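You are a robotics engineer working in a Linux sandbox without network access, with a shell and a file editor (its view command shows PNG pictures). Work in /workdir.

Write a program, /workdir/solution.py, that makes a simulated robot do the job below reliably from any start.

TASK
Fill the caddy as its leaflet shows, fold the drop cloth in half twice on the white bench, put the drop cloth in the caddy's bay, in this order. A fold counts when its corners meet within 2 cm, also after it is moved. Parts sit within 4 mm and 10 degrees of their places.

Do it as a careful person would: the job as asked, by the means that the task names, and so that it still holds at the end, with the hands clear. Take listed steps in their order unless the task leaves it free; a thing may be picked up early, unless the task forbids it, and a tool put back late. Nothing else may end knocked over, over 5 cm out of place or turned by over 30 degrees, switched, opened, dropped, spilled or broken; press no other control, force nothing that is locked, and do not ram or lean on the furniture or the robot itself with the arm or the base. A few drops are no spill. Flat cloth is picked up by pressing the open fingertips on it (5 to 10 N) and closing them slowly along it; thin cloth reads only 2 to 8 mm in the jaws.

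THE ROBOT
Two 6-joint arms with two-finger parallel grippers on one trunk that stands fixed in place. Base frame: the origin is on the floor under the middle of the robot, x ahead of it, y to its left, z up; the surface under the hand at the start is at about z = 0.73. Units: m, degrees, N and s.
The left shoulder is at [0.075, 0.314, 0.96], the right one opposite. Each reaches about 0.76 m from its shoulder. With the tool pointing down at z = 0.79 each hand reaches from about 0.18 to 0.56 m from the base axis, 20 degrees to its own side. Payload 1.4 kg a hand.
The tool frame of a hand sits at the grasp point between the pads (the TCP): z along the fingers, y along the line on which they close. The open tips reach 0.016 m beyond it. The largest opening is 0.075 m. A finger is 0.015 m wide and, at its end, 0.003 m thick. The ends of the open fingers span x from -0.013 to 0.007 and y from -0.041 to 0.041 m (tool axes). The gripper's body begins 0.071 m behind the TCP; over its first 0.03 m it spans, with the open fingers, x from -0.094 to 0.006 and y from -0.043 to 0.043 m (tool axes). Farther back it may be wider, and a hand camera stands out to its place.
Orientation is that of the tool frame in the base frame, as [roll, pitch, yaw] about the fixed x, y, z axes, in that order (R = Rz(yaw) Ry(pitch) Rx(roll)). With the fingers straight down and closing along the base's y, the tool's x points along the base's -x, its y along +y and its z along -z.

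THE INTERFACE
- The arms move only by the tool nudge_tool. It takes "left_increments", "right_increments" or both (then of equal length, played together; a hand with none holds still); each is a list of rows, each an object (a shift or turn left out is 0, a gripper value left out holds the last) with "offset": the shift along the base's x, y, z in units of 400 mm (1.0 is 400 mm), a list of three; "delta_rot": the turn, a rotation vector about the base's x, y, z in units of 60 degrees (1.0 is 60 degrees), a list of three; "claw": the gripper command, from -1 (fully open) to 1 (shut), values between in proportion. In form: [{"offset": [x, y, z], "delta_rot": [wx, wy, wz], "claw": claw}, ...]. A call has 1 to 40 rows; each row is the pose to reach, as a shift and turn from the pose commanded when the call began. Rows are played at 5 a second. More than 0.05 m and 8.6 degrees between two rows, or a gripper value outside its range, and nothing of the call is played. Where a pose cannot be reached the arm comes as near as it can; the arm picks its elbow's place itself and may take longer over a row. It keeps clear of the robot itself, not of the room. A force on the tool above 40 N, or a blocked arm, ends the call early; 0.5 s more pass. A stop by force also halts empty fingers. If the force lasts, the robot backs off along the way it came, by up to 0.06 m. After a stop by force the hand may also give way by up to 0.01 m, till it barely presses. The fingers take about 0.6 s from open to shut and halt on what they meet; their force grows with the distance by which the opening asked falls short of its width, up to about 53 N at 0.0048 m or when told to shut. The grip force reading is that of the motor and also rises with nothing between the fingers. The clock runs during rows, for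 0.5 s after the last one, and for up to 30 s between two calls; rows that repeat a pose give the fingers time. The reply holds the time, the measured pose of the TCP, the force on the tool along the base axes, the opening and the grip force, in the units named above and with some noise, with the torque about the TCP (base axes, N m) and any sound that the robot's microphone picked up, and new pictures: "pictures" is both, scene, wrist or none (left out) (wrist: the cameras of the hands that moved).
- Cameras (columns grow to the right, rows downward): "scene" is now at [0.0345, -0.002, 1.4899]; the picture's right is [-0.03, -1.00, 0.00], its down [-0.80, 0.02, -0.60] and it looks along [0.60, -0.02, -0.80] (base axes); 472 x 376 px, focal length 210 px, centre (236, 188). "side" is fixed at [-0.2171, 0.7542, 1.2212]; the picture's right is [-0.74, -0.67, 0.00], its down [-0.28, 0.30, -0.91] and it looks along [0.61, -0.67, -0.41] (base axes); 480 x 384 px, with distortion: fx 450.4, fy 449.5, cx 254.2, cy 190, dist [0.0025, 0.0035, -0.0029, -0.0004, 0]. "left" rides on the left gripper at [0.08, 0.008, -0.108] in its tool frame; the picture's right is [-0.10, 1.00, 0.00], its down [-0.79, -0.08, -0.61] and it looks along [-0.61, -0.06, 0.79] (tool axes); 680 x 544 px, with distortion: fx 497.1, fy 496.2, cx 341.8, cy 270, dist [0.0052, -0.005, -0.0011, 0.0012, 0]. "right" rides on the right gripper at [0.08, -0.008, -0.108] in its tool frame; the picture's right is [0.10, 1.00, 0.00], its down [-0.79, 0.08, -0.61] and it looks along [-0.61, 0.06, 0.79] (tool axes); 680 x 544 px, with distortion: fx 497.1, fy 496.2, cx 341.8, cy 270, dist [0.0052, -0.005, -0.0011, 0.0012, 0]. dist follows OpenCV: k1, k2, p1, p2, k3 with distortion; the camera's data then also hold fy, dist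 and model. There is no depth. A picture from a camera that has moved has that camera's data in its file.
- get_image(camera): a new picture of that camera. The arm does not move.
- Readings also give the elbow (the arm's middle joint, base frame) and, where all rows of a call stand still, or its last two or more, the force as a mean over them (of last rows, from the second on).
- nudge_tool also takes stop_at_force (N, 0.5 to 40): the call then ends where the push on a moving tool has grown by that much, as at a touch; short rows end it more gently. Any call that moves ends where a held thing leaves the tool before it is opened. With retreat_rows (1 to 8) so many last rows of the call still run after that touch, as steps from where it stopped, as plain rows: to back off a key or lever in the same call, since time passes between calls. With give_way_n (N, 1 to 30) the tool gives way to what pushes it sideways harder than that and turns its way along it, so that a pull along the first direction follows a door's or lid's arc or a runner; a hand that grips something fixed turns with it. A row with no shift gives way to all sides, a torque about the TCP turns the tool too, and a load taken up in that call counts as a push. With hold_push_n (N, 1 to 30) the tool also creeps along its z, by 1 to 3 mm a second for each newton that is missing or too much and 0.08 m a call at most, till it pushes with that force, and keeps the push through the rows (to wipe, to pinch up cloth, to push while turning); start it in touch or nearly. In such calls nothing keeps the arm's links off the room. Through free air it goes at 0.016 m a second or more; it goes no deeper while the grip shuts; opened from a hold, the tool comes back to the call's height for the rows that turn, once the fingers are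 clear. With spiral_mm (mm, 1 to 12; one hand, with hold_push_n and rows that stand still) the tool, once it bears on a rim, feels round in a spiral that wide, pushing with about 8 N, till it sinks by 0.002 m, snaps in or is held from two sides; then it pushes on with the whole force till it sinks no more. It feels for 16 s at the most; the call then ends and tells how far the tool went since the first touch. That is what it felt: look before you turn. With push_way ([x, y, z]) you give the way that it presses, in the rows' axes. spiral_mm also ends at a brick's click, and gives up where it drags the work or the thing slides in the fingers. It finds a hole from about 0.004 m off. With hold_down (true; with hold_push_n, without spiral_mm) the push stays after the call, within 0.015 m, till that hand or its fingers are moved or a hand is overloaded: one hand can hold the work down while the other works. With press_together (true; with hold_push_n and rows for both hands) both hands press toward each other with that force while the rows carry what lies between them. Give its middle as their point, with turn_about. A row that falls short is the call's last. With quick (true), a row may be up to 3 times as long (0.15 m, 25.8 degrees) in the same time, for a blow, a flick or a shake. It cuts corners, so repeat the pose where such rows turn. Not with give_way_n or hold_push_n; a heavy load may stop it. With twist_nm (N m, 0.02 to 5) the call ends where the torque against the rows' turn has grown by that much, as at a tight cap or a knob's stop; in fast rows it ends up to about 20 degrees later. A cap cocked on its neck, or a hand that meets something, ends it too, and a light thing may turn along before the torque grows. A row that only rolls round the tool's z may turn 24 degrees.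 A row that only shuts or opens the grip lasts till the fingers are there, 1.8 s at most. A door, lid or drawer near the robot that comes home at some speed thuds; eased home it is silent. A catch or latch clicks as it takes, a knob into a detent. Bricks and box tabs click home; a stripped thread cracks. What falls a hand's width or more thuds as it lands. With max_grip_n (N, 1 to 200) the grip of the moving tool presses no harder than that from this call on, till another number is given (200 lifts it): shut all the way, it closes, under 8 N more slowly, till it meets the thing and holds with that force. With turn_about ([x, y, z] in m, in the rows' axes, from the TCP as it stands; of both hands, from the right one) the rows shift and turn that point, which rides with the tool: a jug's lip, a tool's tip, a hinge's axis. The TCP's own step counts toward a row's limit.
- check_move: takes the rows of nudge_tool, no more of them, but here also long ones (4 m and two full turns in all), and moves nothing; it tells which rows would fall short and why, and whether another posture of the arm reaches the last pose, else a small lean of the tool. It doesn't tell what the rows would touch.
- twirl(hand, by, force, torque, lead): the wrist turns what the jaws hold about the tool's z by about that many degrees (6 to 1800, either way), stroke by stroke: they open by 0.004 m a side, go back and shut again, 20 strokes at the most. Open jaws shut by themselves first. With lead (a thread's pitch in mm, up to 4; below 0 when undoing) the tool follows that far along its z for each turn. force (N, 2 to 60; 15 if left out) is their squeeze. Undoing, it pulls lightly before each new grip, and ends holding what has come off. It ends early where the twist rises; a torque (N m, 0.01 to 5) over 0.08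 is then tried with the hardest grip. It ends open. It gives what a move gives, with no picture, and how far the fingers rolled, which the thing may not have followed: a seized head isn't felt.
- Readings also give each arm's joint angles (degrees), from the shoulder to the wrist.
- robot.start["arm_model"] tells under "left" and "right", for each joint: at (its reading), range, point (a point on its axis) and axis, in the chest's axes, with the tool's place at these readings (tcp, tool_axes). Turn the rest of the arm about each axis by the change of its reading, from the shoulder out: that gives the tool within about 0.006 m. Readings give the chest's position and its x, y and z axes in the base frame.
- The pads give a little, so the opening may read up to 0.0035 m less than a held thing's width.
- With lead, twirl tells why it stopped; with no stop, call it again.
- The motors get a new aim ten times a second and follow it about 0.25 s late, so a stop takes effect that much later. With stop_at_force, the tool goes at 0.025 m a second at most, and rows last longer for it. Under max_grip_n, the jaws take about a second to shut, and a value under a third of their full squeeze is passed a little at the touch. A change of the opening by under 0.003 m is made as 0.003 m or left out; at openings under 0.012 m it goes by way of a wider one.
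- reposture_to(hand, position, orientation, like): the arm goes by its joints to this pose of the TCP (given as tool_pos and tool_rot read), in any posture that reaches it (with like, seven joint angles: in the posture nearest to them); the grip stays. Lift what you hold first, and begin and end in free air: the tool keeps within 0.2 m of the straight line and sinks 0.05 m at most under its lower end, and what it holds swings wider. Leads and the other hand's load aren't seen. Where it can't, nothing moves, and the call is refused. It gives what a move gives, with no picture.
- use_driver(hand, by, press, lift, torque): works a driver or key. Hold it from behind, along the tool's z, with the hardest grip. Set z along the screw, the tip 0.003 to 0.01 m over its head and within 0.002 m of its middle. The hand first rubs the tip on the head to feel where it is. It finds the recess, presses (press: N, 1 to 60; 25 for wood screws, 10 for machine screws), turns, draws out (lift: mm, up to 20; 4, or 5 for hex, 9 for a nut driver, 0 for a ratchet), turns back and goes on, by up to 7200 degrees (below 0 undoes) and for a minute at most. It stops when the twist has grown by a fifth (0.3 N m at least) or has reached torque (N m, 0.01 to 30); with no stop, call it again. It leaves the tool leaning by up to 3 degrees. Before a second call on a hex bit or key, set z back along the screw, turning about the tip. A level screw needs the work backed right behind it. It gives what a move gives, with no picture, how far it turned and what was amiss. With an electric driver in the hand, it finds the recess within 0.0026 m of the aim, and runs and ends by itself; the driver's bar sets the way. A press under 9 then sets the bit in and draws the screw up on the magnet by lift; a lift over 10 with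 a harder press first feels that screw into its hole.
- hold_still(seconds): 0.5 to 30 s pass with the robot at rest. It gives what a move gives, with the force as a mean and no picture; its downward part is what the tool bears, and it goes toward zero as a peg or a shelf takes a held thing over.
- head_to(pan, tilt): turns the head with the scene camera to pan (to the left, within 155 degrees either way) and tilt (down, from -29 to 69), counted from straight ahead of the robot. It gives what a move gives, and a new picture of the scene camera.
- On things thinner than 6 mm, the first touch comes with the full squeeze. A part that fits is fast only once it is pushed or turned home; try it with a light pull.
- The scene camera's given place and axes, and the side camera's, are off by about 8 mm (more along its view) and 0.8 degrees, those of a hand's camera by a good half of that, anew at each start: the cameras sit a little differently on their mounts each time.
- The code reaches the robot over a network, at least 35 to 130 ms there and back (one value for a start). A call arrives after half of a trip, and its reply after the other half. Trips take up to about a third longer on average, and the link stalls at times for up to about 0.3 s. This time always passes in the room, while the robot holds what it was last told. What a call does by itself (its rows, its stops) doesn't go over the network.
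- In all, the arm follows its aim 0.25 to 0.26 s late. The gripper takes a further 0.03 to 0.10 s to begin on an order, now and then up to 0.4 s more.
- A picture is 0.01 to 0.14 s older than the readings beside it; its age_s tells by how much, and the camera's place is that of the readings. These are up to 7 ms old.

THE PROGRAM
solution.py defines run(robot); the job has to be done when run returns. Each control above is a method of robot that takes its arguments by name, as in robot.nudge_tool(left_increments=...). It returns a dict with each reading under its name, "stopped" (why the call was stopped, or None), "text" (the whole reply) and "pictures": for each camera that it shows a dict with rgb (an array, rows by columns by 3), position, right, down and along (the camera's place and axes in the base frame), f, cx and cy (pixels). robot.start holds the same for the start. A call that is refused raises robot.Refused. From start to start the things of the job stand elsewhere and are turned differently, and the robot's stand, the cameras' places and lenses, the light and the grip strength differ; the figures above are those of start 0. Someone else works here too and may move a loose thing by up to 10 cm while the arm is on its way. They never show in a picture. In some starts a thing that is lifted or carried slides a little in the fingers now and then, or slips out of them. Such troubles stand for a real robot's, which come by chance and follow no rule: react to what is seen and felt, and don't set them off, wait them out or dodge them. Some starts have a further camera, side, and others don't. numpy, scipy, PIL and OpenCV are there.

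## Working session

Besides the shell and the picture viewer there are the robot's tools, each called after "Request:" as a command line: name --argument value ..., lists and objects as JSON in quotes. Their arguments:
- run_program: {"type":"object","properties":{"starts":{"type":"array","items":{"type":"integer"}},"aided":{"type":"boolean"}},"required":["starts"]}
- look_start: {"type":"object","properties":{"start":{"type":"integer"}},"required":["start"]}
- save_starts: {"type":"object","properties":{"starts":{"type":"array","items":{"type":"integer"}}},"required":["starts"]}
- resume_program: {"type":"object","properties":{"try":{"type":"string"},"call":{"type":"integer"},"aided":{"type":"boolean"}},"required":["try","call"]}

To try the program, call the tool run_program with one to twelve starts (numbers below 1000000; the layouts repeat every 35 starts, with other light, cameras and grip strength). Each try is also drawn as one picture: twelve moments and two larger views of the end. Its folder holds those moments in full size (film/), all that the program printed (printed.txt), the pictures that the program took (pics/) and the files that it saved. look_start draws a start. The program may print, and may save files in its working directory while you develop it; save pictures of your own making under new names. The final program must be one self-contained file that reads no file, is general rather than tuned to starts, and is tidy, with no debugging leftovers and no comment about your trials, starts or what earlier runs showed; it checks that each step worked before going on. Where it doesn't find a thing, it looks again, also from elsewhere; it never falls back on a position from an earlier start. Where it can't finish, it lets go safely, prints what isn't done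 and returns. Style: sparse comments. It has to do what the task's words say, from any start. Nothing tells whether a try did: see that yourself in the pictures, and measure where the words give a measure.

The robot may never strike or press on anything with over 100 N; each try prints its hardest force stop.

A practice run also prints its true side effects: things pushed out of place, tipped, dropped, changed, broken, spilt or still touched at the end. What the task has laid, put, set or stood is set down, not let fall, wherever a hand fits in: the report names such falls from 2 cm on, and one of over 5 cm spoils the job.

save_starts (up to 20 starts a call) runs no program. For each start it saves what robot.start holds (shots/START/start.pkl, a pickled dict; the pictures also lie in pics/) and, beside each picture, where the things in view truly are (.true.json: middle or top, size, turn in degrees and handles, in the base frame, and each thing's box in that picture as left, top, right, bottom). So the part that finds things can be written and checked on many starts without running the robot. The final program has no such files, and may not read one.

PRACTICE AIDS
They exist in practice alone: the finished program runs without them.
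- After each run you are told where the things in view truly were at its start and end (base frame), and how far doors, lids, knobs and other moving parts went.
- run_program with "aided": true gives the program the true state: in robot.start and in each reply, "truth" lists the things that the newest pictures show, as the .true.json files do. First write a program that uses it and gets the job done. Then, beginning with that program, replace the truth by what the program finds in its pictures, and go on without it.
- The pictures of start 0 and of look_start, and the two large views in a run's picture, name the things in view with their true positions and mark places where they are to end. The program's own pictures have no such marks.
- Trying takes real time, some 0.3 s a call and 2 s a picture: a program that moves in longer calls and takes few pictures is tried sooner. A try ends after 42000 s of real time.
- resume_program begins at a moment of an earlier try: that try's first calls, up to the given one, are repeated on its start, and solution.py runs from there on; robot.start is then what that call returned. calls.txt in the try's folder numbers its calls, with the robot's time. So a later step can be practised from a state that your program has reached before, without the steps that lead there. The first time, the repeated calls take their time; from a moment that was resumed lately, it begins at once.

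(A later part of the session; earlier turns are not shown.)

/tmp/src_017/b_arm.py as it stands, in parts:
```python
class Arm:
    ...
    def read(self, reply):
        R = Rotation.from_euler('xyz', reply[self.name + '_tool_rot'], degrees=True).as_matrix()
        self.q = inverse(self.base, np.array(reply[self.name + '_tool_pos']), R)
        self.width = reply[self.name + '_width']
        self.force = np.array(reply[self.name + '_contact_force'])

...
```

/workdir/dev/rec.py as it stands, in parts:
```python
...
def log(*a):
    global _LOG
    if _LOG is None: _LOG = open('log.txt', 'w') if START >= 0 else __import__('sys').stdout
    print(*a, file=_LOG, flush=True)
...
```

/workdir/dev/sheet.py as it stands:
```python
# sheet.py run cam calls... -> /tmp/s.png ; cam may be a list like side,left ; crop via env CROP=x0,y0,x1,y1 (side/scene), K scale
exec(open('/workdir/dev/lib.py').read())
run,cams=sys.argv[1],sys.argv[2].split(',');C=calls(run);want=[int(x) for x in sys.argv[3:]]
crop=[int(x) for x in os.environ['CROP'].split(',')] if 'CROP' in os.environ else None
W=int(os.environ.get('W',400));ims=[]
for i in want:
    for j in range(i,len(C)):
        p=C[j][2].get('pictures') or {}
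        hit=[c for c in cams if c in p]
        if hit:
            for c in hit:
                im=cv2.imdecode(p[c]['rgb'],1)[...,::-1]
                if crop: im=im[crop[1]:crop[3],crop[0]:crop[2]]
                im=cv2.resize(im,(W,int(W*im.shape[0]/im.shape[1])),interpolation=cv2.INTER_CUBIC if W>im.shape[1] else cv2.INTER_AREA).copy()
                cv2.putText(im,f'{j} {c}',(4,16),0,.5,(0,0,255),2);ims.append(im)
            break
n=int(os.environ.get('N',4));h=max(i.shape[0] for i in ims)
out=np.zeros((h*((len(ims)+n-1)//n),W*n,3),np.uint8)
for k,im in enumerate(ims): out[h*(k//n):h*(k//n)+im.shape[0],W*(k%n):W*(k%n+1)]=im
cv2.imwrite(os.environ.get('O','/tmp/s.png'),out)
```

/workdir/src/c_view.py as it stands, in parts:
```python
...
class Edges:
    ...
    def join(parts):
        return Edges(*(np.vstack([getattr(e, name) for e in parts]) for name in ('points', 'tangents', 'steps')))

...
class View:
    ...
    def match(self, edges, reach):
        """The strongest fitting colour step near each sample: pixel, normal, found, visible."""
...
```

```bash
cd /workdir; for s in 1 2 3 5 7 8 12 13 15 16; do echo "== $s"; grep -E ">>|FOLD1 err|Error|Trouble" runs/018_start$s/log.txt | grep -v "touch\|raise" | sed -e 's/array//g; s/   >> //' | cut -c1-120; done
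```

```text
== 1
   FOLD1 errors 0.042 [([-0.008,  0.   ,  0.002]), ([-0.006, -0.001,  0.002])] centre off [ 0.01 -0.01]
widths [0.0042, 0.0035] both 1 reach 0.182
two hands 39 [[21,8,0],[-14,-3,11],[-7,-2,-5],[1,-3,-5]] z 41
tilted 49 [[26,6,1],[-21,-5,5],[-8,4,0],[4,-5,-5]] z 48
B off 36 [[13,-8,0],[13,17,5],[-16,-3,-3],[-10,-7,-3]] z 41
 L0 d-10 hang 33 [[16,8,-2],[-2,12,4],[-11,-11,0],[-3,-10,-1]] z 20
 L0 d-10 laid 51 [[22,-12,-1],[-2,34,-1],[-11,-11,2],[-9,-11,0]] z 1
lean got 3 K moved 2 len 205
 L0 d30 hang 34 [[16,-2,1],[0,21,2],[-10,-11,-1],[-6,-8,-2]] z 20
 L0 d30 laid 44 [[21,-7,-3],[-6,27,-1],[-9,-11,3],[-6,-9,0]] z 1
lean got 7 K moved 34 len 206
 L45 d30 hang 33 [[19,-6,1],[3,18,2],[-15,-9,1],[-7,-3,-2]] z 3
 L45 d30 laid 45 [[22,-12,-3],[-4,24,0],[-9,-9,3],[-10,-2,-2]] z 1
lean got 46 K moved 35 len 218
 L70 d30 hang 28 [[17,-6,1],[-1,12,3],[-11,-6,-1],[-4,1,-3]] z 24
 L70 d30 laid 42 [[22,-11,-3],[-2,23,1],[-10,-9,3],[-10,-3,-2]] z 1
lean got 58 K moved 40 len 219
FREE 42 [[21,-11,-3],[-2,23,1],[-10,-9,3],[-9,-3,-2]] z 1
regrip 0.03 0.012 4 8 w 0.0 42 [[21,-11,-3],[-2,23,1],[-10,-9,3],[-9,-3,-2]] z 1
re L20 d20 hang 42 [[-18,-16,-3],[23,-6,1],[-5,12,3],[0,10,-2]] z 1
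<run_path>.Trouble: lost
== 2
   FOLD1 errors 0.042 [([-0.005, -0.   ,  0.002]), ([-0.004,  0.   ,  0.002])] centre off [ 0.006 -0.005]
widths [0.0025] both 0 reach 0.182
one hand 255 [[128,1,1],[-127,3,1],[-127,-2,0],[126,-2,-1]] z 1
one hand 48 [[25,-7,1],[-21,6,4],[-17,2,-2],[13,-2,-1]] z 46
 L0 d30 hang 39 [[23,4,-3],[-5,10,3],[-14,-7,-1],[-4,-7,1]] z 33
 L0 d30 laid 46 [[24,-14,-1],[-3,23,-1],[-16,-8,5],[-5,-1,-1]] z 1
lean got 6 K moved 52 len 196
 L45 d30 hang 31 [[17,-7,3],[0,11,1],[-13,-2,-3],[-4,-2,-3]] z 27
 L45 d30 laid 41 [[17,-17,-1],[1,21,2],[-13,-4,1],[-5,0,-1]] z 1
lean got 46 K moved 55 len 204
 L70 d30 hang 29 [[16,-9,0],[0,9,3],[-12,-1,-2],[-5,1,-2]] z 41
 L70 d30 laid 36 [[17,-14,-3],[0,17,4],[-12,-3,0],[-5,-1,-2]] z 1
lean got 61 K moved 52 len 207
FREE 37 [[17,-14,-3],[0,18,4],[-11,-3,0],[-6,-1,-2]] z 1
regrip 0.04 0.012 4 8 w 0.0 37 [[17,-14,-3],[0,18,4],[-11,-3,0],[-6,-1,-2]] z 1
re L20 d20 hang 37 [[-19,-11,-3],[17,-7,4],[1,12,0],[2,6,-2]] z 1
<run_path>.Trouble: lost
== 3
   FOLD1 errors 0.042 [([-0.006,  0.   ,  0.002]), ([-0.007,  0.001,  0.001])] centre off [ 0.01  -0.006]
widths [0.0026, 0.0031] both 1 reach 0.187
two hands 32 [[13,4,-2],[-16,3,12],[-3,-2,-5],[6,-4,-6]] z 34
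tilted 60 [[35,6,0],[-25,-1,6],[-25,-1,-2],[15,-4,-5]] z 53
B off 60 [[32,-3,2],[-28,5,4],[-14,0,-4],[10,-2,-1]] z 46
 L0 d-10 hang 55 [[34,6,-1],[-18,-3,3],[-19,-8,-1],[3,4,-3]] z 32
 L0 d-10 laid 65 [[39,-3,2],[-22,18,-1],[-23,-4,1],[6,-11,-1]] z 1
lean got 8 K moved 24 len 187
 L0 d30 hang 56 [[28,14,3],[-7,8,2],[-21,-12,0],[-1,-10,-3]] z 17
 L0 d30 laid 58 [[33,0,-2],[-18,27,3],[-18,-14,0],[3,-13,-2]] z 1
lean got 5 K moved 64 len 190
 L45 d30 hang 52 [[29,4,2],[-4,13,4],[-23,-6,1],[-2,-11,-5]] z 25
 L45 d30 laid 50 [[29,0,-4],[-12,28,7],[-18,-13,1],[1,-15,-4]] z 1
lean got 47 K moved 52 len 200
 L70 d30 hang 55 [[33,6,0],[-12,10,5],[-21,-6,0],[0,-10,-6]] z 38
 L70 d30 laid 57 [[32,-7,-2],[-9,32,5],[-21,-8,1],[-1,-17,-2]] z 1
lean got 59 K moved 63 len 203
FREE 58 [[32,-7,-2],[-10,32,5],[-22,-7,1],[-1,-17,-2]] z 1
regrip 0.022 0.012 4 8 w 0.0 58 [[32,-7,-2],[-10,32,5],[-22,-7,1],[-1,-17,-2]] z 1
re L20 d20 hang 58 [[-18,-28,-2],[33,-2,5],[1,23,1],[-16,7,-2]] z 1
<run_path>.Trouble: lost
== 5
   FOLD1 errors 0.042 [([-0.007,  0.001,  0.002]), ([-0.005,  0.   ,  0.002])] centre off [0.01  0.007]
widths [0.0026] both 0 reach 0.187
one hand 257 [[128,-4,1],[-127,7,1],[-129,5,0],[128,-7,-1]] z 1
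one hand 27 [[14,-10,4],[-3,11,4],[-7,4,-6],[-4,-6,-4]] z 45
 L0 d30 hang 28 [[-5,8,6],[-1,-18,0],[5,0,-5],[1,10,-3]] z 22
 L0 d30 laid 39 [[-4,4,4],[21,-16,-1],[-8,2,-1],[-9,10,-1]] z 1
lean got 6 K moved 44 len 206
 L45 d30 hang 55 [[-10,28,3],[5,-25,10],[4,-5,-8],[1,2,-6]] z 24
 L45 d30 laid 47 [[-5,19,1],[25,-18,-1],[-9,-2,-1],[-11,0,0]] z 1
lean got 45 K moved 45 len 214
 L70 d30 hang 39 [[-6,15,3],[6,-21,10],[3,2,-7],[-3,4,-6]] z 42
 L70 d30 laid 44 [[-7,14,1],[23,-19,-1],[-6,3,-1],[-10,3,0]] z 1
lean got 57 K moved 54 len 212
FREE 44 [[-7,14,2],[22,-20,0],[-5,3,0],[-10,3,0]] z 1
regrip 0.035 0.015 7 4 w 0.0 44 [[-7,14,2],[23,-19,0],[-5,3,0],[-10,3,0]] z 1
re L20 d20 hang 44 [[-7,14,2],[23,-19,0],[-5,3,0],[-10,3,0]] z 1
<run_path>.Trouble: lost
== 7
   FOLD1 errors 0.042 [([-0.003,  0.002,  0.002]), ([-0.004,  0.003,  0.001])] centre off [ 0.011 -0.014]
widths [0.0029] both 0 reach 0.176
one hand 262 [[131,5,1],[-129,-2,1],[-131,-7,0],[129,3,-1]] z 1
one hand 80 [[38,4,1],[-42,-7,9],[-29,0,-7],[33,3,-2]] z 50
 L0 d30 hang 46 [[16,20,-1],[-22,-5,4],[-2,-16,-1],[7,1,-1]] z 19
 L0 d30 laid 40 [[7,18,-5],[-4,3,5],[-5,-18,7],[2,-3,-5]] z 1
lean got 6 K moved 32 len 208
 L45 d30 hang 46 [[17,16,0],[-24,-3,4],[-7,-13,-4],[14,0,-1]] z 17
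 L45 d30 laid 28 [[6,13,-6],[0,2,6],[-7,-11,5],[1,-4,-6]] z 1
lean got 45 K moved 34 len 216
 L70 d30 hang 43 [[23,12,-2],[-13,-1,4],[-16,-5,-1],[6,-5,0]] z 32
 L70 d30 laid 37 [[18,7,-6],[-8,-2,11],[-15,-9,4],[5,4,-9]] z 1
lean got 58 K moved 49 len 206
FREE 38 [[17,8,-6],[-8,-3,10],[-15,-9,4],[6,5,-9]] z 1
regrip 0.03 0.012 4 8 w 0.0 38 [[17,8,-6],[-8,-3,10],[-15,-9,4],[6,5,-9]] z 1
re L20 d20 hang 38 [[1,-19,-6],[0,9,10],[-4,17,4],[2,-7,-9]] z 1
<run_path>.Trouble: lost
== 8
   FOLD1 errors 0.042 [([-0.003,  0.003,  0.002]), ([-0.006,  0.005,  0.002])] centre off [0.014 0.013]
widths [0.0051, 0.0023] both 1 reach 0.176
two hands 38 [[24,7,4],[-14,-1,4],[-10,-3,-5],[0,-3,-5]] z 31
tilted 23 [[13,5,1],[-8,-4,0],[-8,1,-1],[3,-2,-1]] z 53
B off 23 [[12,-9,0],[0,10,1],[-8,4,-2],[-4,-5,0]] z 38
 L0 d-10 hang 25 [[-13,-1,0],[11,-10,2],[4,3,-1],[-2,7,1]] z 19
 L0 d-10 laid 35 [[-10,-10,5],[24,-5,-2],[-5,8,-2],[-9,7,1]] z 1
lean got 3 K moved 17 len 188
 L0 d30 hang 30 [[-11,0,-3],[14,-9,13],[5,5,-4],[-8,4,-4]] z 18
 L0 d30 laid 35 [[-9,-6,0],[25,-2,0],[-6,6,0],[-10,2,1]] z 1
lean got 5 K moved 34 len 209
 L45 d30 hang 36 [[-9,-4,-3],[20,-1,14],[0,0,-7],[-11,5,-4]] z 14
 L45 d30 laid 42 [[-9,-6,1],[30,-2,0],[-9,4,-1],[-11,5,0]] z 1
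lean got 43 K moved 32 len 219
 L70 d30 hang 38 [[-6,-4,-5],[21,1,15],[-3,1,-7],[-12,2,-5]] z 22
 L70 d30 laid 37 [[-8,-10,0],[26,4,-1],[-8,4,-1],[-10,2,0]] z 1
lean got 54 K moved 35 len 218
FREE 37 [[-8,-10,1],[26,4,-1],[-8,4,-1],[-10,2,0]] z 1
regrip 0.05 0.012 4 8 w 0.0 34 [[-5,-9,1],[24,4,0],[-10,3,-1],[-10,2,0]] z 1
re L20 d20 hang 34 [[-5,-9,1],[24,4,0],[-10,3,-1],[-10,2,0]] z 1
<run_path>.Trouble: lost
== 12
   FOLD1 errors 0.042 [([-0.003,  0.001,  0.002]), ([-0.004,  0.002,  0.001])] centre off [ 0.018 -0.021]
widths [0.0026] both 0 reach 0.187
one hand 258 [[129,-3,1],[-127,5,1],[-129,2,0],[127,-4,-1]] z 1
one hand 47 [[26,-20,0],[-11,10,2],[-7,10,-2],[-9,-1,-1]] z 51
 L0 d30 hang 39 [[25,-3,-1],[-5,8,2],[-13,0,0],[-7,-6,0]] z 25
 L0 d30 laid 39 [[25,-7,-1],[-4,14,1],[-13,-3,1],[-8,-4,-1]] z 1
lean got 5 K moved 55 len 197
 L45 d30 hang 30 [[18,-6,-1],[2,8,1],[-12,1,0],[-8,-3,0]] z 23
 L45 d30 laid 36 [[21,-9,-5],[-2,17,3],[-11,-4,2],[-8,-4,-2]] z 1
lean got 45 K moved 43 len 219
 L70 d30 hang 29 [[17,-9,0],[-2,9,4],[-10,2,-1],[-5,-2,-2]] z 30
 L70 d30 laid 39 [[20,-9,-4],[-3,21,3],[-10,-7,4],[-8,-6,-1]] z 1
lean got 57 K moved 43 len 219
FREE 38 [[20,-9,-4],[-2,21,3],[-10,-7,3],[-8,-6,-1]] z 1
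regrip 0.022 0.012 4 8 w 0.0 38 [[20,-9,-4],[-2,21,3],[-10,-7,3],[-8,-6,-1]] z 1
re L20 d20 hang 38 [[-15,-15,-4],[21,-5,3],[-3,11,3],[-3,9,-1]] z 1
<run_path>.Trouble: lost
== 13
   FOLD1 errors 0.042 [([-0.014, -0.002,  0.002]), ([-0.006, -0.001,  0.003])] centre off [0.008 0.005]
widths [0.0015, 0.003] both 1 reach 0.182
two hands 40 [[14,15,16],[-10,-2,-3],[-7,-9,-7],[3,-3,-6]] z 38
tilted 38 [[11,14,9],[-19,-8,1],[-1,-4,-5],[8,-3,-5]] z 49
B off 105 [[-12,8,7],[-51,34,13],[24,-27,-10],[38,-15,-12]] z 23
 L0 d-10 hang 111 [[10,2,-1],[65,-16,7],[-44,8,2],[-31,5,-10]] z 14
 L0 d-10 laid 106 [[1,0,0],[59,-15,0],[-37,29,0],[-24,-14,0]] z 1
lean got 0 K moved 37 len 174
 L0 d30 hang 135 [[5,-3,-9],[81,4,25],[-50,11,-4],[-36,-12,-13]] z 16
 L0 d30 laid 104 [[0,-4,-3],[62,3,-3],[-40,19,9],[-22,-18,-3]] z 1
lean got 2 K moved 67 len 181
 L45 d30 hang 146 [[0,0,-8],[88,13,26],[-54,3,-3],[-34,-16,-15]] z 17
 L45 d30 laid 104 [[0,-12,-3],[60,33,-3],[-39,6,9],[-21,-27,-3]] z 1
lean got 46 K moved 58 len 196
 L70 d30 hang 139 [[-5,-1,-5],[85,-15,23],[-45,22,-5],[-35,-6,-12]] z 6
 L70 d30 laid 96 [[-14,-12,0],[61,3,0],[-16,35,0],[-31,-26,0]] z 1
lean got 60 K moved 51 len 206
FREE 97 [[-14,-12,0],[62,3,0],[-17,35,0],[-31,-26,0]] z 1
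regrip 0.035 0.015 7 4 w 0.0 97 [[-14,-12,0],[62,3,0],[-17,35,0],[-31,-26,0]] z 1
re L20 d20 hang 97 [[-14,-12,0],[62,3,0],[-17,35,0],[-31,-26,0]] z 1
<run_path>.Trouble: lost
== 15
   FOLD1 errors 0.042 [([-0.005, -0.   ,  0.002]), ([-0.006,  0.   ,  0.001])] centre off [ 0.02  -0.022]
widths [0.0027, 0.003] both 1 reach 0.187
two hands 35 [[17,1,0],[-17,5,6],[-5,-3,-4],[4,-3,-4]] z 31
tilted 29 [[14,3,3],[-15,-2,3],[-2,2,-4],[3,-3,-3]] z 52
B off 42 [[-21,15,4],[-5,-3,7],[10,-6,-6],[15,-6,-4]] z 47
 L0 d-10 hang 47 [[5,30,1],[-5,0,5],[-3,-17,-3],[3,-13,-1]] z 27
 L0 d-10 laid 162 [[71,92,-2],[-27,-20,6],[-24,-39,0],[-20,-32,-2]] z 2
lean got 2 K moved 84 len 129
 L0 d30 hang 55 [[37,-8,1],[-5,16,4],[-18,-3,-2],[-13,-6,-2]] z 24
 L0 d30 laid 54 [[32,-11,-2],[-10,23,2],[-13,-6,1],[-9,-6,-1]] z 1
lean got 6 K moved 47 len 203
 L45 d30 hang 45 [[21,-16,3],[1,24,5],[-13,-3,-3],[-9,-6,-4]] z 27
 L45 d30 laid 57 [[30,-17,-2],[-7,26,2],[-12,-5,2],[-11,-4,-1]] z 1
lean got 45 K moved 47 len 214
 L70 d30 hang 41 [[20,-17,3],[-1,17,4],[-11,2,-3],[-8,-2,-4]] z 24
 L70 d30 laid 54 [[31,-19,-3],[-7,20,2],[-13,-1,2],[-11,-1,-2]] z 1
lean got 57 K moved 47 len 216
FREE 54 [[31,-19,-3],[-7,20,2],[-13,-1,2],[-11,-1,-2]] z 1
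regrip 0.04 0.012 4 8 w 0.0 46 [[28,-16,-3],[-2,18,2],[-13,-1,3],[-13,-1,-2]] z 1
re L20 d20 hang 46 [[-25,-20,-3],[18,-4,2],[3,12,3],[3,12,-2]] z 1
<run_path>.Trouble: lost
== 16
   FOLD1 errors 0.042 [([-0.007,  0.001,  0.002]), ([-0.006,  0.001,  0.001])] centre off [ 0.027 -0.03 ]
widths [0.0027] both 0 reach 0.182
one hand 260 [[129,0,1],[-127,4,1],[-131,-1,0],[128,-2,-1]] z 1
one hand 50 [[31,-5,3],[-12,5,7],[-19,0,-4],[0,0,-6]] z 42
 L0 d30 hang 46 [[26,3,0],[1,16,3],[-18,-11,0],[-8,-8,-3]] z 15
 L0 d30 laid 83 [[41,-16,-1],[-16,44,0],[-27,-5,2],[2,-23,-1]] z 1
lean got 5 K moved 62 len 186
 L45 d30 hang 50 [[24,-4,-2],[13,24,2],[-26,-4,0],[-11,-16,0]] z 23
 L45 d30 laid 75 [[33,-17,-1],[-12,43,0],[-23,-6,2],[2,-21,-1]] z 1
lean got 44 K moved 58 len 196
 L70 d30 hang 41 [[20,-5,-1],[6,22,2],[-21,-3,-1],[-5,-14,0]] z 46
 L70 d30 laid 79 [[31,-23,-1],[-10,44,1],[-23,-2,3],[2,-19,-1]] z 1
lean got 56 K moved 63 len 199
FREE 79 [[31,-23,-1],[-10,45,1],[-23,-2,3],[2,-19,-1]] z 1
regrip 0.05 0.012 4 8 w 0.0 79 [[31,-23,-1],[-10,45,1],[-23,-2,3],[2,-19,-1]] z 1
re L20 d20 hang 79 [[-32,-21,-1],[45,-6,1],[6,23,3],[-19,5,-1]] z 1
<run_path>.Trouble: lost
```

```bash
cd /workdir; grep -nE "^[0-9]+ (hang|laid|touch|over|closed)|CLOTH (FREE|packet)" runs/018_start12/log.txt | cut -c1-40 | tr '\n' ';'; OMP_NUM_THREADS=1 W=440 N=4 python dev/sheet.py 018_start12 left,right,side 34 36 37 38 39 42 43 58 61 63 66 68
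```

```text
2:7 over left p [0.4551 0.1644 0.7545] p;3:7 over right p [ 0.4546 -0.1027  0.753;5:8 touched left p [0.4524 0.1646 0.7469;6:8 touched right p [ 0.4524 -0.1016  0.;9:10 closed left p [0.45   0.1649 0.7459;10:10 closed right p [ 0.4515 -0.1027  0;30:28 over left p [0.4772 0.0848 0.7537];32:29 touched left p [0.477  0.0843 0.74;34:31 closed left p [0.4768 0.086  0.744;39:34 laid left p [0.465  0.0713 0.859 ];42:36 hang left p [0.4321 0.0217 1.0035];46:38 hang left p [ 0.5229 -0.1023  0.99;49:40 touch left p [ 0.4745 -0.0393  0.9;52:42 laid left p [0.383  0.1024 0.7621];57:44 hang left p [ 0.5211 -0.0994  0.98;60:46 touch left p [ 0.4736 -0.0301  0.8;63:48 laid left p [0.3711 0.1163 0.7571];68:50 hang left p [ 0.5241 -0.102   0.99;71:52 touch left p [ 0.4739 -0.0316  0.9;74:54 laid left p [0.3692 0.1173 0.7715];78:   CLOTH FREE 59 t 116 [[0.467, -0.06;80:   CLOTH packet 61 t 128 [[0.467, -0.;82:66 over right p [0.3456 0.1115 0.7561;84:67 touched right p [0.3415 0.1048 0.7;86:69 closed right p [0.3379 0.1047 0.74;91:73 hang right p [0.5128 0.0886 0.9863;
```

View /tmp/s.png

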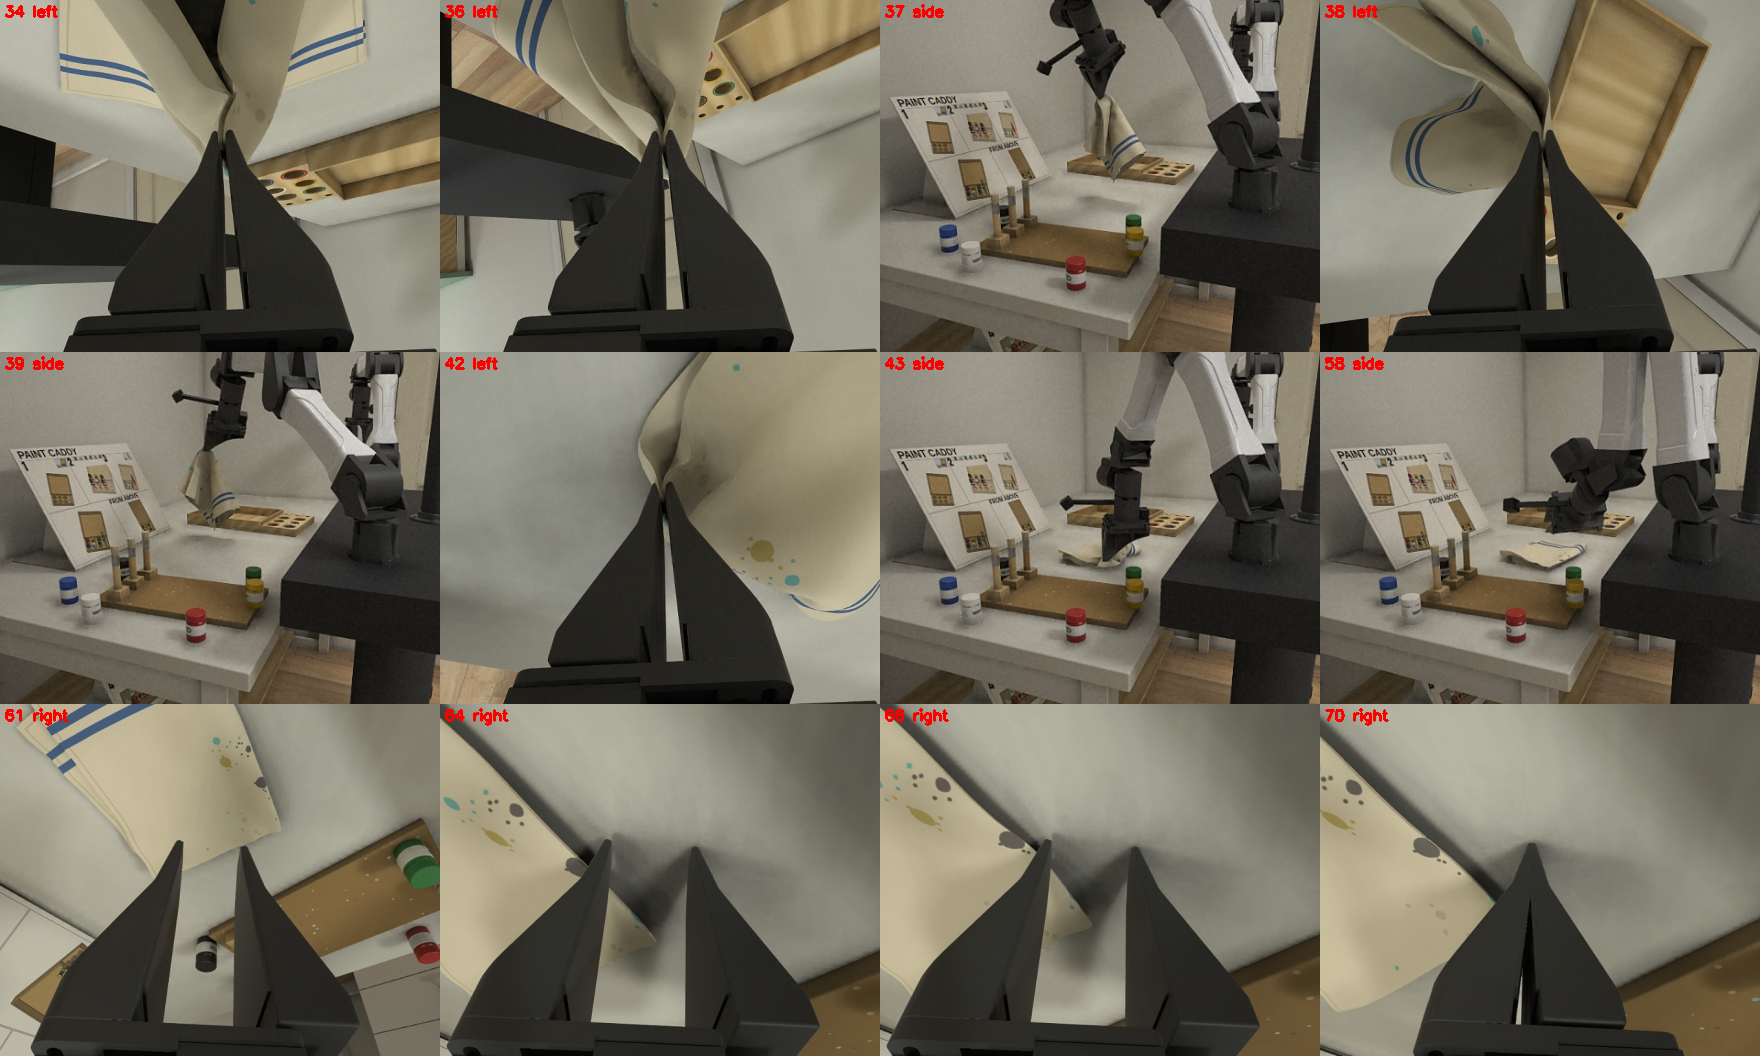

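```bash
cd /workdir; grep -h "^real" runs/018_start*/log.txt | tr '\n' ';'; which gcc cc clang tcc rustc go 2>/dev/null; python -c "import numba" 2>&1 | tail -1
for s in 1 2 5 6 7 9 12 16; do grep -h "fold\|FOLD\|err" runs/008_start$s/log.txt 2>/dev/null | head -3 | cut -c1-200; done; sed -n 1,100p dev/x4.py | cut -c1-260 | tail -45
```

```text
real 2273 sim 184;real 1733 sim 151;real 2113 sim 169;real 2573 sim 183;real 1881 sim 162;real 1714 sim 149;real 2233 sim 184;real 1916 sim 148;real 1754 sim 150;real 2167 sim 166;ModuleNotFoundError: No module named 'numba'
   CLOTH FOLD1 22 t 42 [[0.24, 0.104, 0.732], [0.299, -0.164, 0.731], [0.311, -0.159, 0.75], [0.306, 0.1, 0.734]] 0.757 0.48
   FOLD1 errors (0, 0.012, 0.025, 0, 30) [ 0.066 -0.004  0.002] (45, 0.018, 0.018, 110, 10) [0.012 0.005 0.019]
fold 1 too bad
   CLOTH FOLD1 22 t 40 [[0.266, 0.171, 0.731], [0.29, -0.12, 0.731], [0.324, -0.109, 0.752], [0.299, 0.154, 0.746]] 0.753 0.47
   FOLD1 errors (0, 0.012, 0.025, 90, 10) [ 0.033 -0.017  0.015] (30, 0.016, 0.02, 90, 30) [0.034 0.011 0.021]
fold 1 too bad
   CLOTH FOLD1 22 t 43 [[0.299, 0.143, 0.731], [0.308, -0.153, 0.731], [0.556, 0.027, 0.731], [0.342, 0.109, 0.754]] 0.764 0.54
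   FOLD1 errors (0, 0.012, 0.02, 110, 0) [ 0.043 -0.034  0.023] (20, 0.014, 0.022, 90, 30) [0.248 0.18  0.   ]
fold 1 too bad
   CLOTH FOLD1 22 t 39 [[0.263, 0.142, 0.731], [0.259, -0.155, 0.731], [0.317, -0.141, 0.734], [0.317, 0.131, 0.743]] 0.751 0.47
   FOLD1 errors (15, 0.014, 0.022, 90, 20) [ 0.054 -0.011  0.012] (45, 0.024, 0.024, 90, 10) [0.058 0.014 0.003]
fold 1 too bad
   CLOTH FOLD1 22 t 38 [[0.237, 0.174, 0.731], [0.262, -0.119, 0.731], [0.498, 0.077, 0.731], [0.271, 0.148, 0.761]] 0.768 0.53
   FOLD1 errors (0, 0.012, 0.03, 100, 10) [ 0.034 -0.026  0.03 ] (45, 0.018, 0.018, 45, 0) [0.236 0.196 0.   ]
fold 1 too bad
   CLOTH FOLD1 22 t 40 [[0.246, 0.114, 0.731], [0.285, -0.172, 0.731], [0.309, -0.156, 0.745], [0.246, 0.09, 0.745]] 0.747 0.47
   FOLD1 errors (20, 0.014, 0.02, 70, 10) [ 0.    -0.024  0.014] (0, 0.012, 0.025, 110, 40) [0.024 0.016 0.014]
   CLOTH FOLD2 41 t 74 [[0.246, 0.114, 0.731], [0.285, -0.172, 0.731], [0.309, -0.156, 0.745], [0.246, 0.09, 0.745]] 0.747 0.47
    pinch(w, list(nips.values())); show(w, 'pinched')
    drag = max(0, .285 - (sh.place[0] - hx)); X = .075 if drag > 0 else .11
    c = sweep_tips(w, {a: np.array([n.point + (drag - X) * k ** 1.5 * ex + .16 * k * UP + .002 * k * -a.side * ey for k in (0, .15, .4, .7, 1)]) for a, n in nips.items()}, {a: n.att for a, n in nips.items()}, [5], settle=False)
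    c0 = np.array(true_cloth)[:2]; moved = c[:2] - c0; log('   drag', drag, moved)
    if isinstance(w.robot, Fake): moved = [drag * ex] * 2
    ends = {a: sh.world([-hx + nips[a].along, a.side * (hy - nips[a].inside - .002), 0]) + m for a, m in zip(w.arms, moved)}
    way = lambda a, t: at_height(ends[a] * t + (1 - t) * (nips[a].point + drag * ex), BENCH + tent(t, hx - nips[a].along))
    sweep_tips(w, {a: np.array([tip_now(a)] + [way(a, t) for t in (.35, .45, .55, .65, .75, .85, .93, 1)]) for a in w.arms}, {a: attitude(radians(-a.side * par[a][3]), radians(par[a][4])) for a in w.arms}, [6, 9])
    let_go(w, w.arms, .035)
    c = show(w, 'FOLD1'); log('   FOLD1 errors', left, c[3] - c[0], right, c[2] - c[1])
    w.off = sh.world([-hx, hy, 0]) - c0[0], sh.world([-hx, -hy, 0]) - c0[1]
    w.park(*w.arms); return c
def fold2(w, c, near, far):
    L, R_ = w.arms; sh = w.world.sheet; ex, ey = sh.frame[1].T[:2]; hy = Sheet.HALF[1]
    if isinstance(w.robot, Fake): c = (c + max(0, .285 - c[0][0]) * ex)[[0, 1, 1, 0]]
    c = c + np.mean(w.off, 0) * [1, 1, 0]; pair, goal = (c[0] + c[3]) / 2, (c[1] + c[2]) / 2
    if norm(c[0] - c[3]) > .04 or norm(c[1] - c[2]) > .05: return log('fold 1 too bad')
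    sp = .197; par = {R_: near, L: far}
    nips = {R_: Nip(R_, at_height(pair, .732), ex, -ey, *near[:3], g=.006 + norm(c[0] - c[3]) / 2, tilt=3, wish=30), L: Nip(L, at_height(pair + sp * ex, .732), -ex, -ey, *far[:3], tilt=3, wish=10)}
    pinch(w, list(nips.values()), order=[[L], [R_]]); show(w, 'pinched')
    ends = {R_: goal + near[1] * ex + near[2] * ey, L: goal + (sp - far[1] - .004) * ex + far[2] * ey}
    way = lambda a, t: at_height(ends[a] * t + (1 - t) * nips[a].point, BENCH + .004 + tent(t, hy - nips[a].inside))
    sweep_tips(w, {a: np.array([way(a, t) for t in (0, .04, .15, .3, .45, .6, .75, .88, 1)]) for a in nips}, {a: attitude(radians(par[a][3]), radians(par[a][4]), radians(-60 * a.side)) for a in nips}, [5, 7, 9])
    let_go(w, w.arms, .04)
    c = show(w, 'FOLD2'); log('   FOLD2 spread %.3f' % max(norm(p - q) for p in c for q in c), near, far)
    w.park(L)
    w.travel({R_: w.viewpoint(R_, goal + .09 * ex + .07 * ey, .25, 0, 0, lowest=.82)}, pictures='wrist'); show(w, 'end')
if 'Fake' not in globals(): Fake = int
PLANS = {1: (((0, .012, .025, 0, 30), (45, .018, .018, 110, 10)), ((55, .024, .022, 0, 10), (30, .02, .025, -10, 30))),
         2: (((0, .012, .025, 90, 10), (30, .016, .020, 90, 30)), ((55, .03, .028, 10, 10), (0, .02, .03, -20, 30))),
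         3: (((0, .010, .018, 60, 0), (0, .012, .025, 90, 10)), ((45, .024, .024, -20, 10), (45, .022, .022, -30, 30))),
         6: (((0, .012, .02, 110, 0), (20, .014, .022, 90, 30)), ((45, .02, .02, -30, 10), (30, .02, .025, -30, 30))),
         9: (((15, .014, .022, 90, 20), (45, .024, .024, 90, 10)), ((55, .024, .022, 0, 15), (0, .02, .03, -20, 30))),
         12: (((0, .012, .03, 100, 10), (45, .018, .018, 45, 0)), ((45, .03, .03, -20, 15), (45, .022, .022, -30, 30))),
         13: (((0, .012, .018, 0, 0), (35, .016, .020, 110, 30)), ((60, .028, .02, 0, 10), (30, .02, .025, 0, 30))),
         16: (((20, .014, .02, 70, 10), (0, .012, .025, 110, 40)), ((45, .024, .024, 45, 10), (45, .022, .022, -45, 30)))}
def run(robot):
    global true_cloth
    w = fresh_state(Worker, Recorder(robot)); t0 = time.time(); true_cloth = w.robot.truth['drop cloth']['own_corners']
    w.robot.head_to(pan=0, tilt=60)
    try:
        c = fold1(w, *PLANS[START][0]); log('real %.0f' % (time.time() - t0)); fold2(w, c, *PLANS[START][1])
    except Exception:
        log(traceback.format_exc()); print('ERR')
    log('real %.0f' % (time.time() - t0))
```

```bash
cd /workdir; cat > /tmp/t.py <<'E'
import re,glob,numpy as np
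for run in ('011','012','013','018'):
  for d in sorted(glob.glob(f'/workdir/runs/{run}_start*'),key=lambda s:int(s.split('start')[1])):
    L=open(d+'/log.txt').read().split('\n')
    try:i=next(k for k,l in enumerate(L) if 'FOLD1 errors' in l)
    except StopIteration: continue
    e=re.findall(r'-?\d\.\d*',L[i].replace('array',''))
    out=[];hang=None
    for l in L[i+1:]:
        m=re.match(r'\d+ closed (\w+) .* F \[([^\]]*)\] w (\S+)',l)
        if m: out.append(f"{m[1][0]}{float(m[3])*1000:.1f}/{float(m[2].split()[2]):.0f}N")
        if ('CLOTH arc' in l or 'CLOTH two hands' in l) and out:
            c=np.array(eval(l[l.index('[['):l.index(']]')+2])); hang=((c[:,2]-c[:,2].min())*1000).round().astype(int);break
        if 'one hand' in l: break
    sp=next((l.split('spread')[1].split('off')[0].replace(' ','',1)[:70].replace(', ',',') for l in L if 'FOLD2 spread' in l),'')
    if hang is not None: print(run,d.split('start')[1],[round(float(x)*1000) for x in e[:7]],' '.join(out),hang,sp)
E
python /tmp/t.py; grep -A12 "^PLANS" dev/x8.py | cut -c1-200 | head -8; grep -h "HELD" runs/013*/log.txt | tr -s ' ' | tr '\n' ';'
```

```text
011 3 [10, -37, 0, 2, -5, 2, 1] l1.3/8N r3.1/6N [40  6  0  6] 0.043 [[8.0,-13.0],[2.0,25.0],[-7.0,1.0],[-3.0,-13.0]]
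011 5 [8, -8, 0, 1, -4, -1, 2] r2.0/9N l0.0/12N [2 2 1 0] 0.187 [[43.0,-50.0],[-69.0,31.0],[-52.0,76.0],[78.0,-58.0]]
011 6 [12, -5, 4, 2, -17, 4, 1] l3.2/8N r3.6/9N [ 2 13  0  0] 0.042 [[-8.0,-1.0],[23.0,-16.0],[-3.0,6.0],[-11.0,10.0]]
011 9 [15, -33, 0, 3, -37, 0, 5] l0.0/-0N r9.3/16N [16 35  2  0] 0.094 [[-16.0,-32.0],[45.0,39.0],[-7.0,-18.0],[-22.0,11.0]]
011 13 [4, -6, 1, 1, -4, 1, 2] r0.0/2N l0.0/4N [1 3 1 0] 0.297 [[131.0,-70.0],[-131.0,66.0],[-132.0,69.0],[132.0,-66.0]]
011 16 [2, -9, -4, 1, -1, 0, 2] l40.9/28N r40.0/-12N [1 3 1 0] 0.295 [[-132.0,63.0],[131.0,-68.0],[131.0,-66.0],[-130.0,71.0]]
012 1 [50, -4, -2, 2, -8, 0, 2] l7.7/11N r4.2/10N [2 5 1 0] 0.021 [[-4.0,3.0,3.0],[12.0,-8.0,-1.0],[-2.0,1.0,-1.0],[-6.0,
012 2 [44, -6, -1, 2, -4, -1, 2] l7.3/11N r2.2/10N [28 28  2  0] 0.118 [[10.0,-52.0,-1.0],[-20.0,-41.0,-1.0],[-25.0,29.0,3.0],
012 3 [50, -21, 12, 2, -34, 11, 0] l0.0/15N r1.8/16N [16 44  0  0] 
012 5 [44, -4, 2, 2, -5, 2, 1] r33.7/3N l34.0/3N [28 25  2  0] 0.145 [[6.0,-64.0,0.0],[6.0,-50.0,0.0],[45.0,76.0,0.0],[-58.0
012 6 [50, -6, 0, 2, -11, 1, 2] l8.4/14N r6.4/14N [9 7 0 2] 0.030 [[18.0,-8.0,-2.0],[-2.0,-2.0,3.0],[-9.0,5.0,0.0],[-8.0,
012 7 [44, -3, 2, 2, -3, 2, 1] l7.4/2N r7.4/3N [ 6 13  0  1] 0.031 [[-7.0,4.0,2.0],[20.0,-9.0,-2.0],[-6.0,1.0,-2.0],[-8.0,
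012 9 [50, -8, 0, 1, -8, 0, 2] l5.4/15N r3.5/12N [2 9 1 0] 0.028 [[-8.0,0.0,2.0],[17.0,-9.0,-1.0],[-2.0,4.0,-1.0],[-7.0,
012 12 [40, -9, 0, 1, -9, 0, 2] l3.2/13N r7.4/15N [ 7 10  0  1] 0.027 [[-7.0,-1.0,2.0],[17.0,-7.0,-1.0],[-4.0,3.0,-1.0],[-7.0
012 13 [50, 28, 16, 0, -4, 19, -1] r7.5/2N l6.0/4N [ 0 34 14 11] 0.038 [[-3.0,23.0,-1.0],[11.0,-12.0,2.0],[-5.0,-10.0,2.0],[-3
012 16 [40, -10, -2, 2, -1, 0, 2] l1.8/11N r11.1/9N [20  3  0 19] 0.018 [[1.0,-8.0,3.0],[4.0,4.0,-2.0],[-8.0,6.0,-2.0],[4.0,-2
013 1 [42, -6, 1, 2, -8, 1, 1] l3.2/14N r3.2/12N [5 9 1 0] 0.024 [[-7,-2,2],[16,-6,-1],[-3,3,-1],[-6,4,0]] 
013 2 [42, -4, -1, 2, -4, 0, 2] l15.4/3N r14.3/3N l3.1/14N r2.2/15N l29.1/2N r29.1/4N l14.6/2N r15.1/4N l6.7/18N r2.5/18N l28.6/2N r29.4/3N l15.4/2N r12.9/4N l7.6/21N r9.8/23N [31 15  2  0] 0.151 [[13,-71,0],[10,-62,0],[27,65,0],[-49,68,0]] 
013 3 [42, -5, 2, 2, -5, 3, 1] l3.1/14N r6.5/12N [ 7 18  0  0] 0.035 [[-11,-2,2],[23,-7,-1],[-4,6,-1],[-8,3,0]] 
013 5 [42, -7, 1, 2, -4, 0, 2] r2.0/11N l5.3/12N [19  4  2  0] 0.030 [[20,-9,-1],[-8,1,3],[-7,1,1],[-6,7,-1]] 
013 6 [38, -5, 5, 1, -16, 6, -1] l8.6/2N r7.0/4N l3.0/14N r2.0/13N l22.2/3N r20.0/5N l6.2/18N r6.8/19N [ 1 28 19  0] 0.037 [[-15,2,0],[19,-11,0],[7,-2,0],[-11,10,0]] 
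013 7 [42, -3, 2, 2, -8, 3, 0] l8.0/2N r6.4/3N l3.2/13N r3.5/15N [ 5 18  0  1] 0.032 [[-9,0,2],[21,-7,1],[-3,3,-1],[-9,4,0]] 
013 9 [42, -7, 4, 2, -13, 4, 2] l1.9/13N r1.9/12N l28.2/2N r24.0/3N l2.9/17N r8.3/20N [26 32  2  0] 0.185 [[-3,-77,0],[16,-63,0],[-3,32,0],[-10,108,1]] 
013 12 [42, -6, -1, 2, -4, -1, 2] l3.2/17N r4.0/16N [1 4 0 0] 0.021 [[-7,0,2],[13,-4,-1],[0,0,-1],[-6,4,-1]] 
013 13 [42, -4, 3, 2, -5, 3, 1] r3.0/10N l2.0/10N r3.0/13N l2.0/13N r29.0/2N l28.0/4N r8.5/17N l7.3/17N [23 23  1  0] 0.084 [[10,-36,0],[-3,-39,0],[-24,41,0],[16,33,0]] 
013 16 [42, -8, -1, 2, -4, 0, 1] l2.0/13N r3.5/12N [15  8  2  0] 0.022 [[6,-11,2],[9,1,-1],[-6,6,-1],[-9,4,0]] 
018 1 [42, -8, 0, 2, -6, -1, 2] l4.5/13N r6.4/14N [ 5 16  0  0] 
018 3 [42, -6, 0, 2, -7, 1, 1] l2.6/13N r3.1/12N [ 4 18  1  0] 
018 8 [42, -3, 3, 2, -6, 5, 2] r5.3/13N l6.2/11N [9 9 0 0] 
018 13 [42, -14, -2, 2, -6, -1, 3] r8.8/15N l3.0/12N [23  4  0  1] 
018 15 [42, -5, 0, 2, -6, 0, 1] l2.7/13N r5.7/14N [ 4 10  0  0] 
PLANS = {1: (.05, (.05, .012, 7, 0, 1), (.016, .045, 9)), 2: (.044, (.04, .012, 7, 0, -1), (-.015, .06, 12)),
         3: (.05, (.04, .010, 14, 0, 1), (.016, .035, 9)), 5: (.044, (.05, .012, 14, 0, -1), (-.02, .07, 18)),
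         6: (.05, (.034, .012, 10, 0, -1), (.016, .055, 9)), 7: (.044, (.044, .018, 7, .004, 1), (-.012, .052, 12)),
         9: (.05, (.044, .012, 10, .004, 1), (.016, .045, 14)), 12: (.04, (.05, .02, 10, 0, 1), (-.015, .07, 8)),
         13: (.05, (.04, .015, 7, .004, 1), (.016, .04, 9)), 16: (.04, (.06, .012, 7, 0, 1), (-.02, .06, 20))}
def run(robot):
    w = setup(robot); t0 = time.time(); w.robot.head_to(pan=0, tilt=60); P = PLANS[START]
    try: carry(w, *fold2(w, fold1(w, P[0]), *P[1]), *P[2])
 HELD (0.058, 6, 5) [46. 7. 42. 44.]; HELD (0.06, 10, 10) [80. 50. 54. 56.]; HELD (0.06, 10, 14) [59. 1. 1. 52.]; HELD (0.06, 10, 10) [88. 43. 56. 77.]; HELD (0.06, 4, 3) [51. 12. 40. 46.]; HELD (0.058, 6, 20) [4. 1. 1. 2.]; HELD (0.06, 10, 10) [82. 9. 62. 74.]; HELD (0.045, 6, 10) [ 1. 54. 10. 6.]; HELD (0.06, 10, 10) [ 1. 62. 58. 7.]; HELD (0.058, 10, 7) [51. 1. 46. 45.]; HELD (0.06, 10, 10) [45. 1. 1. 45.]; HELD (0.058, 3, 10) [72. 9. 53. 50.];
```

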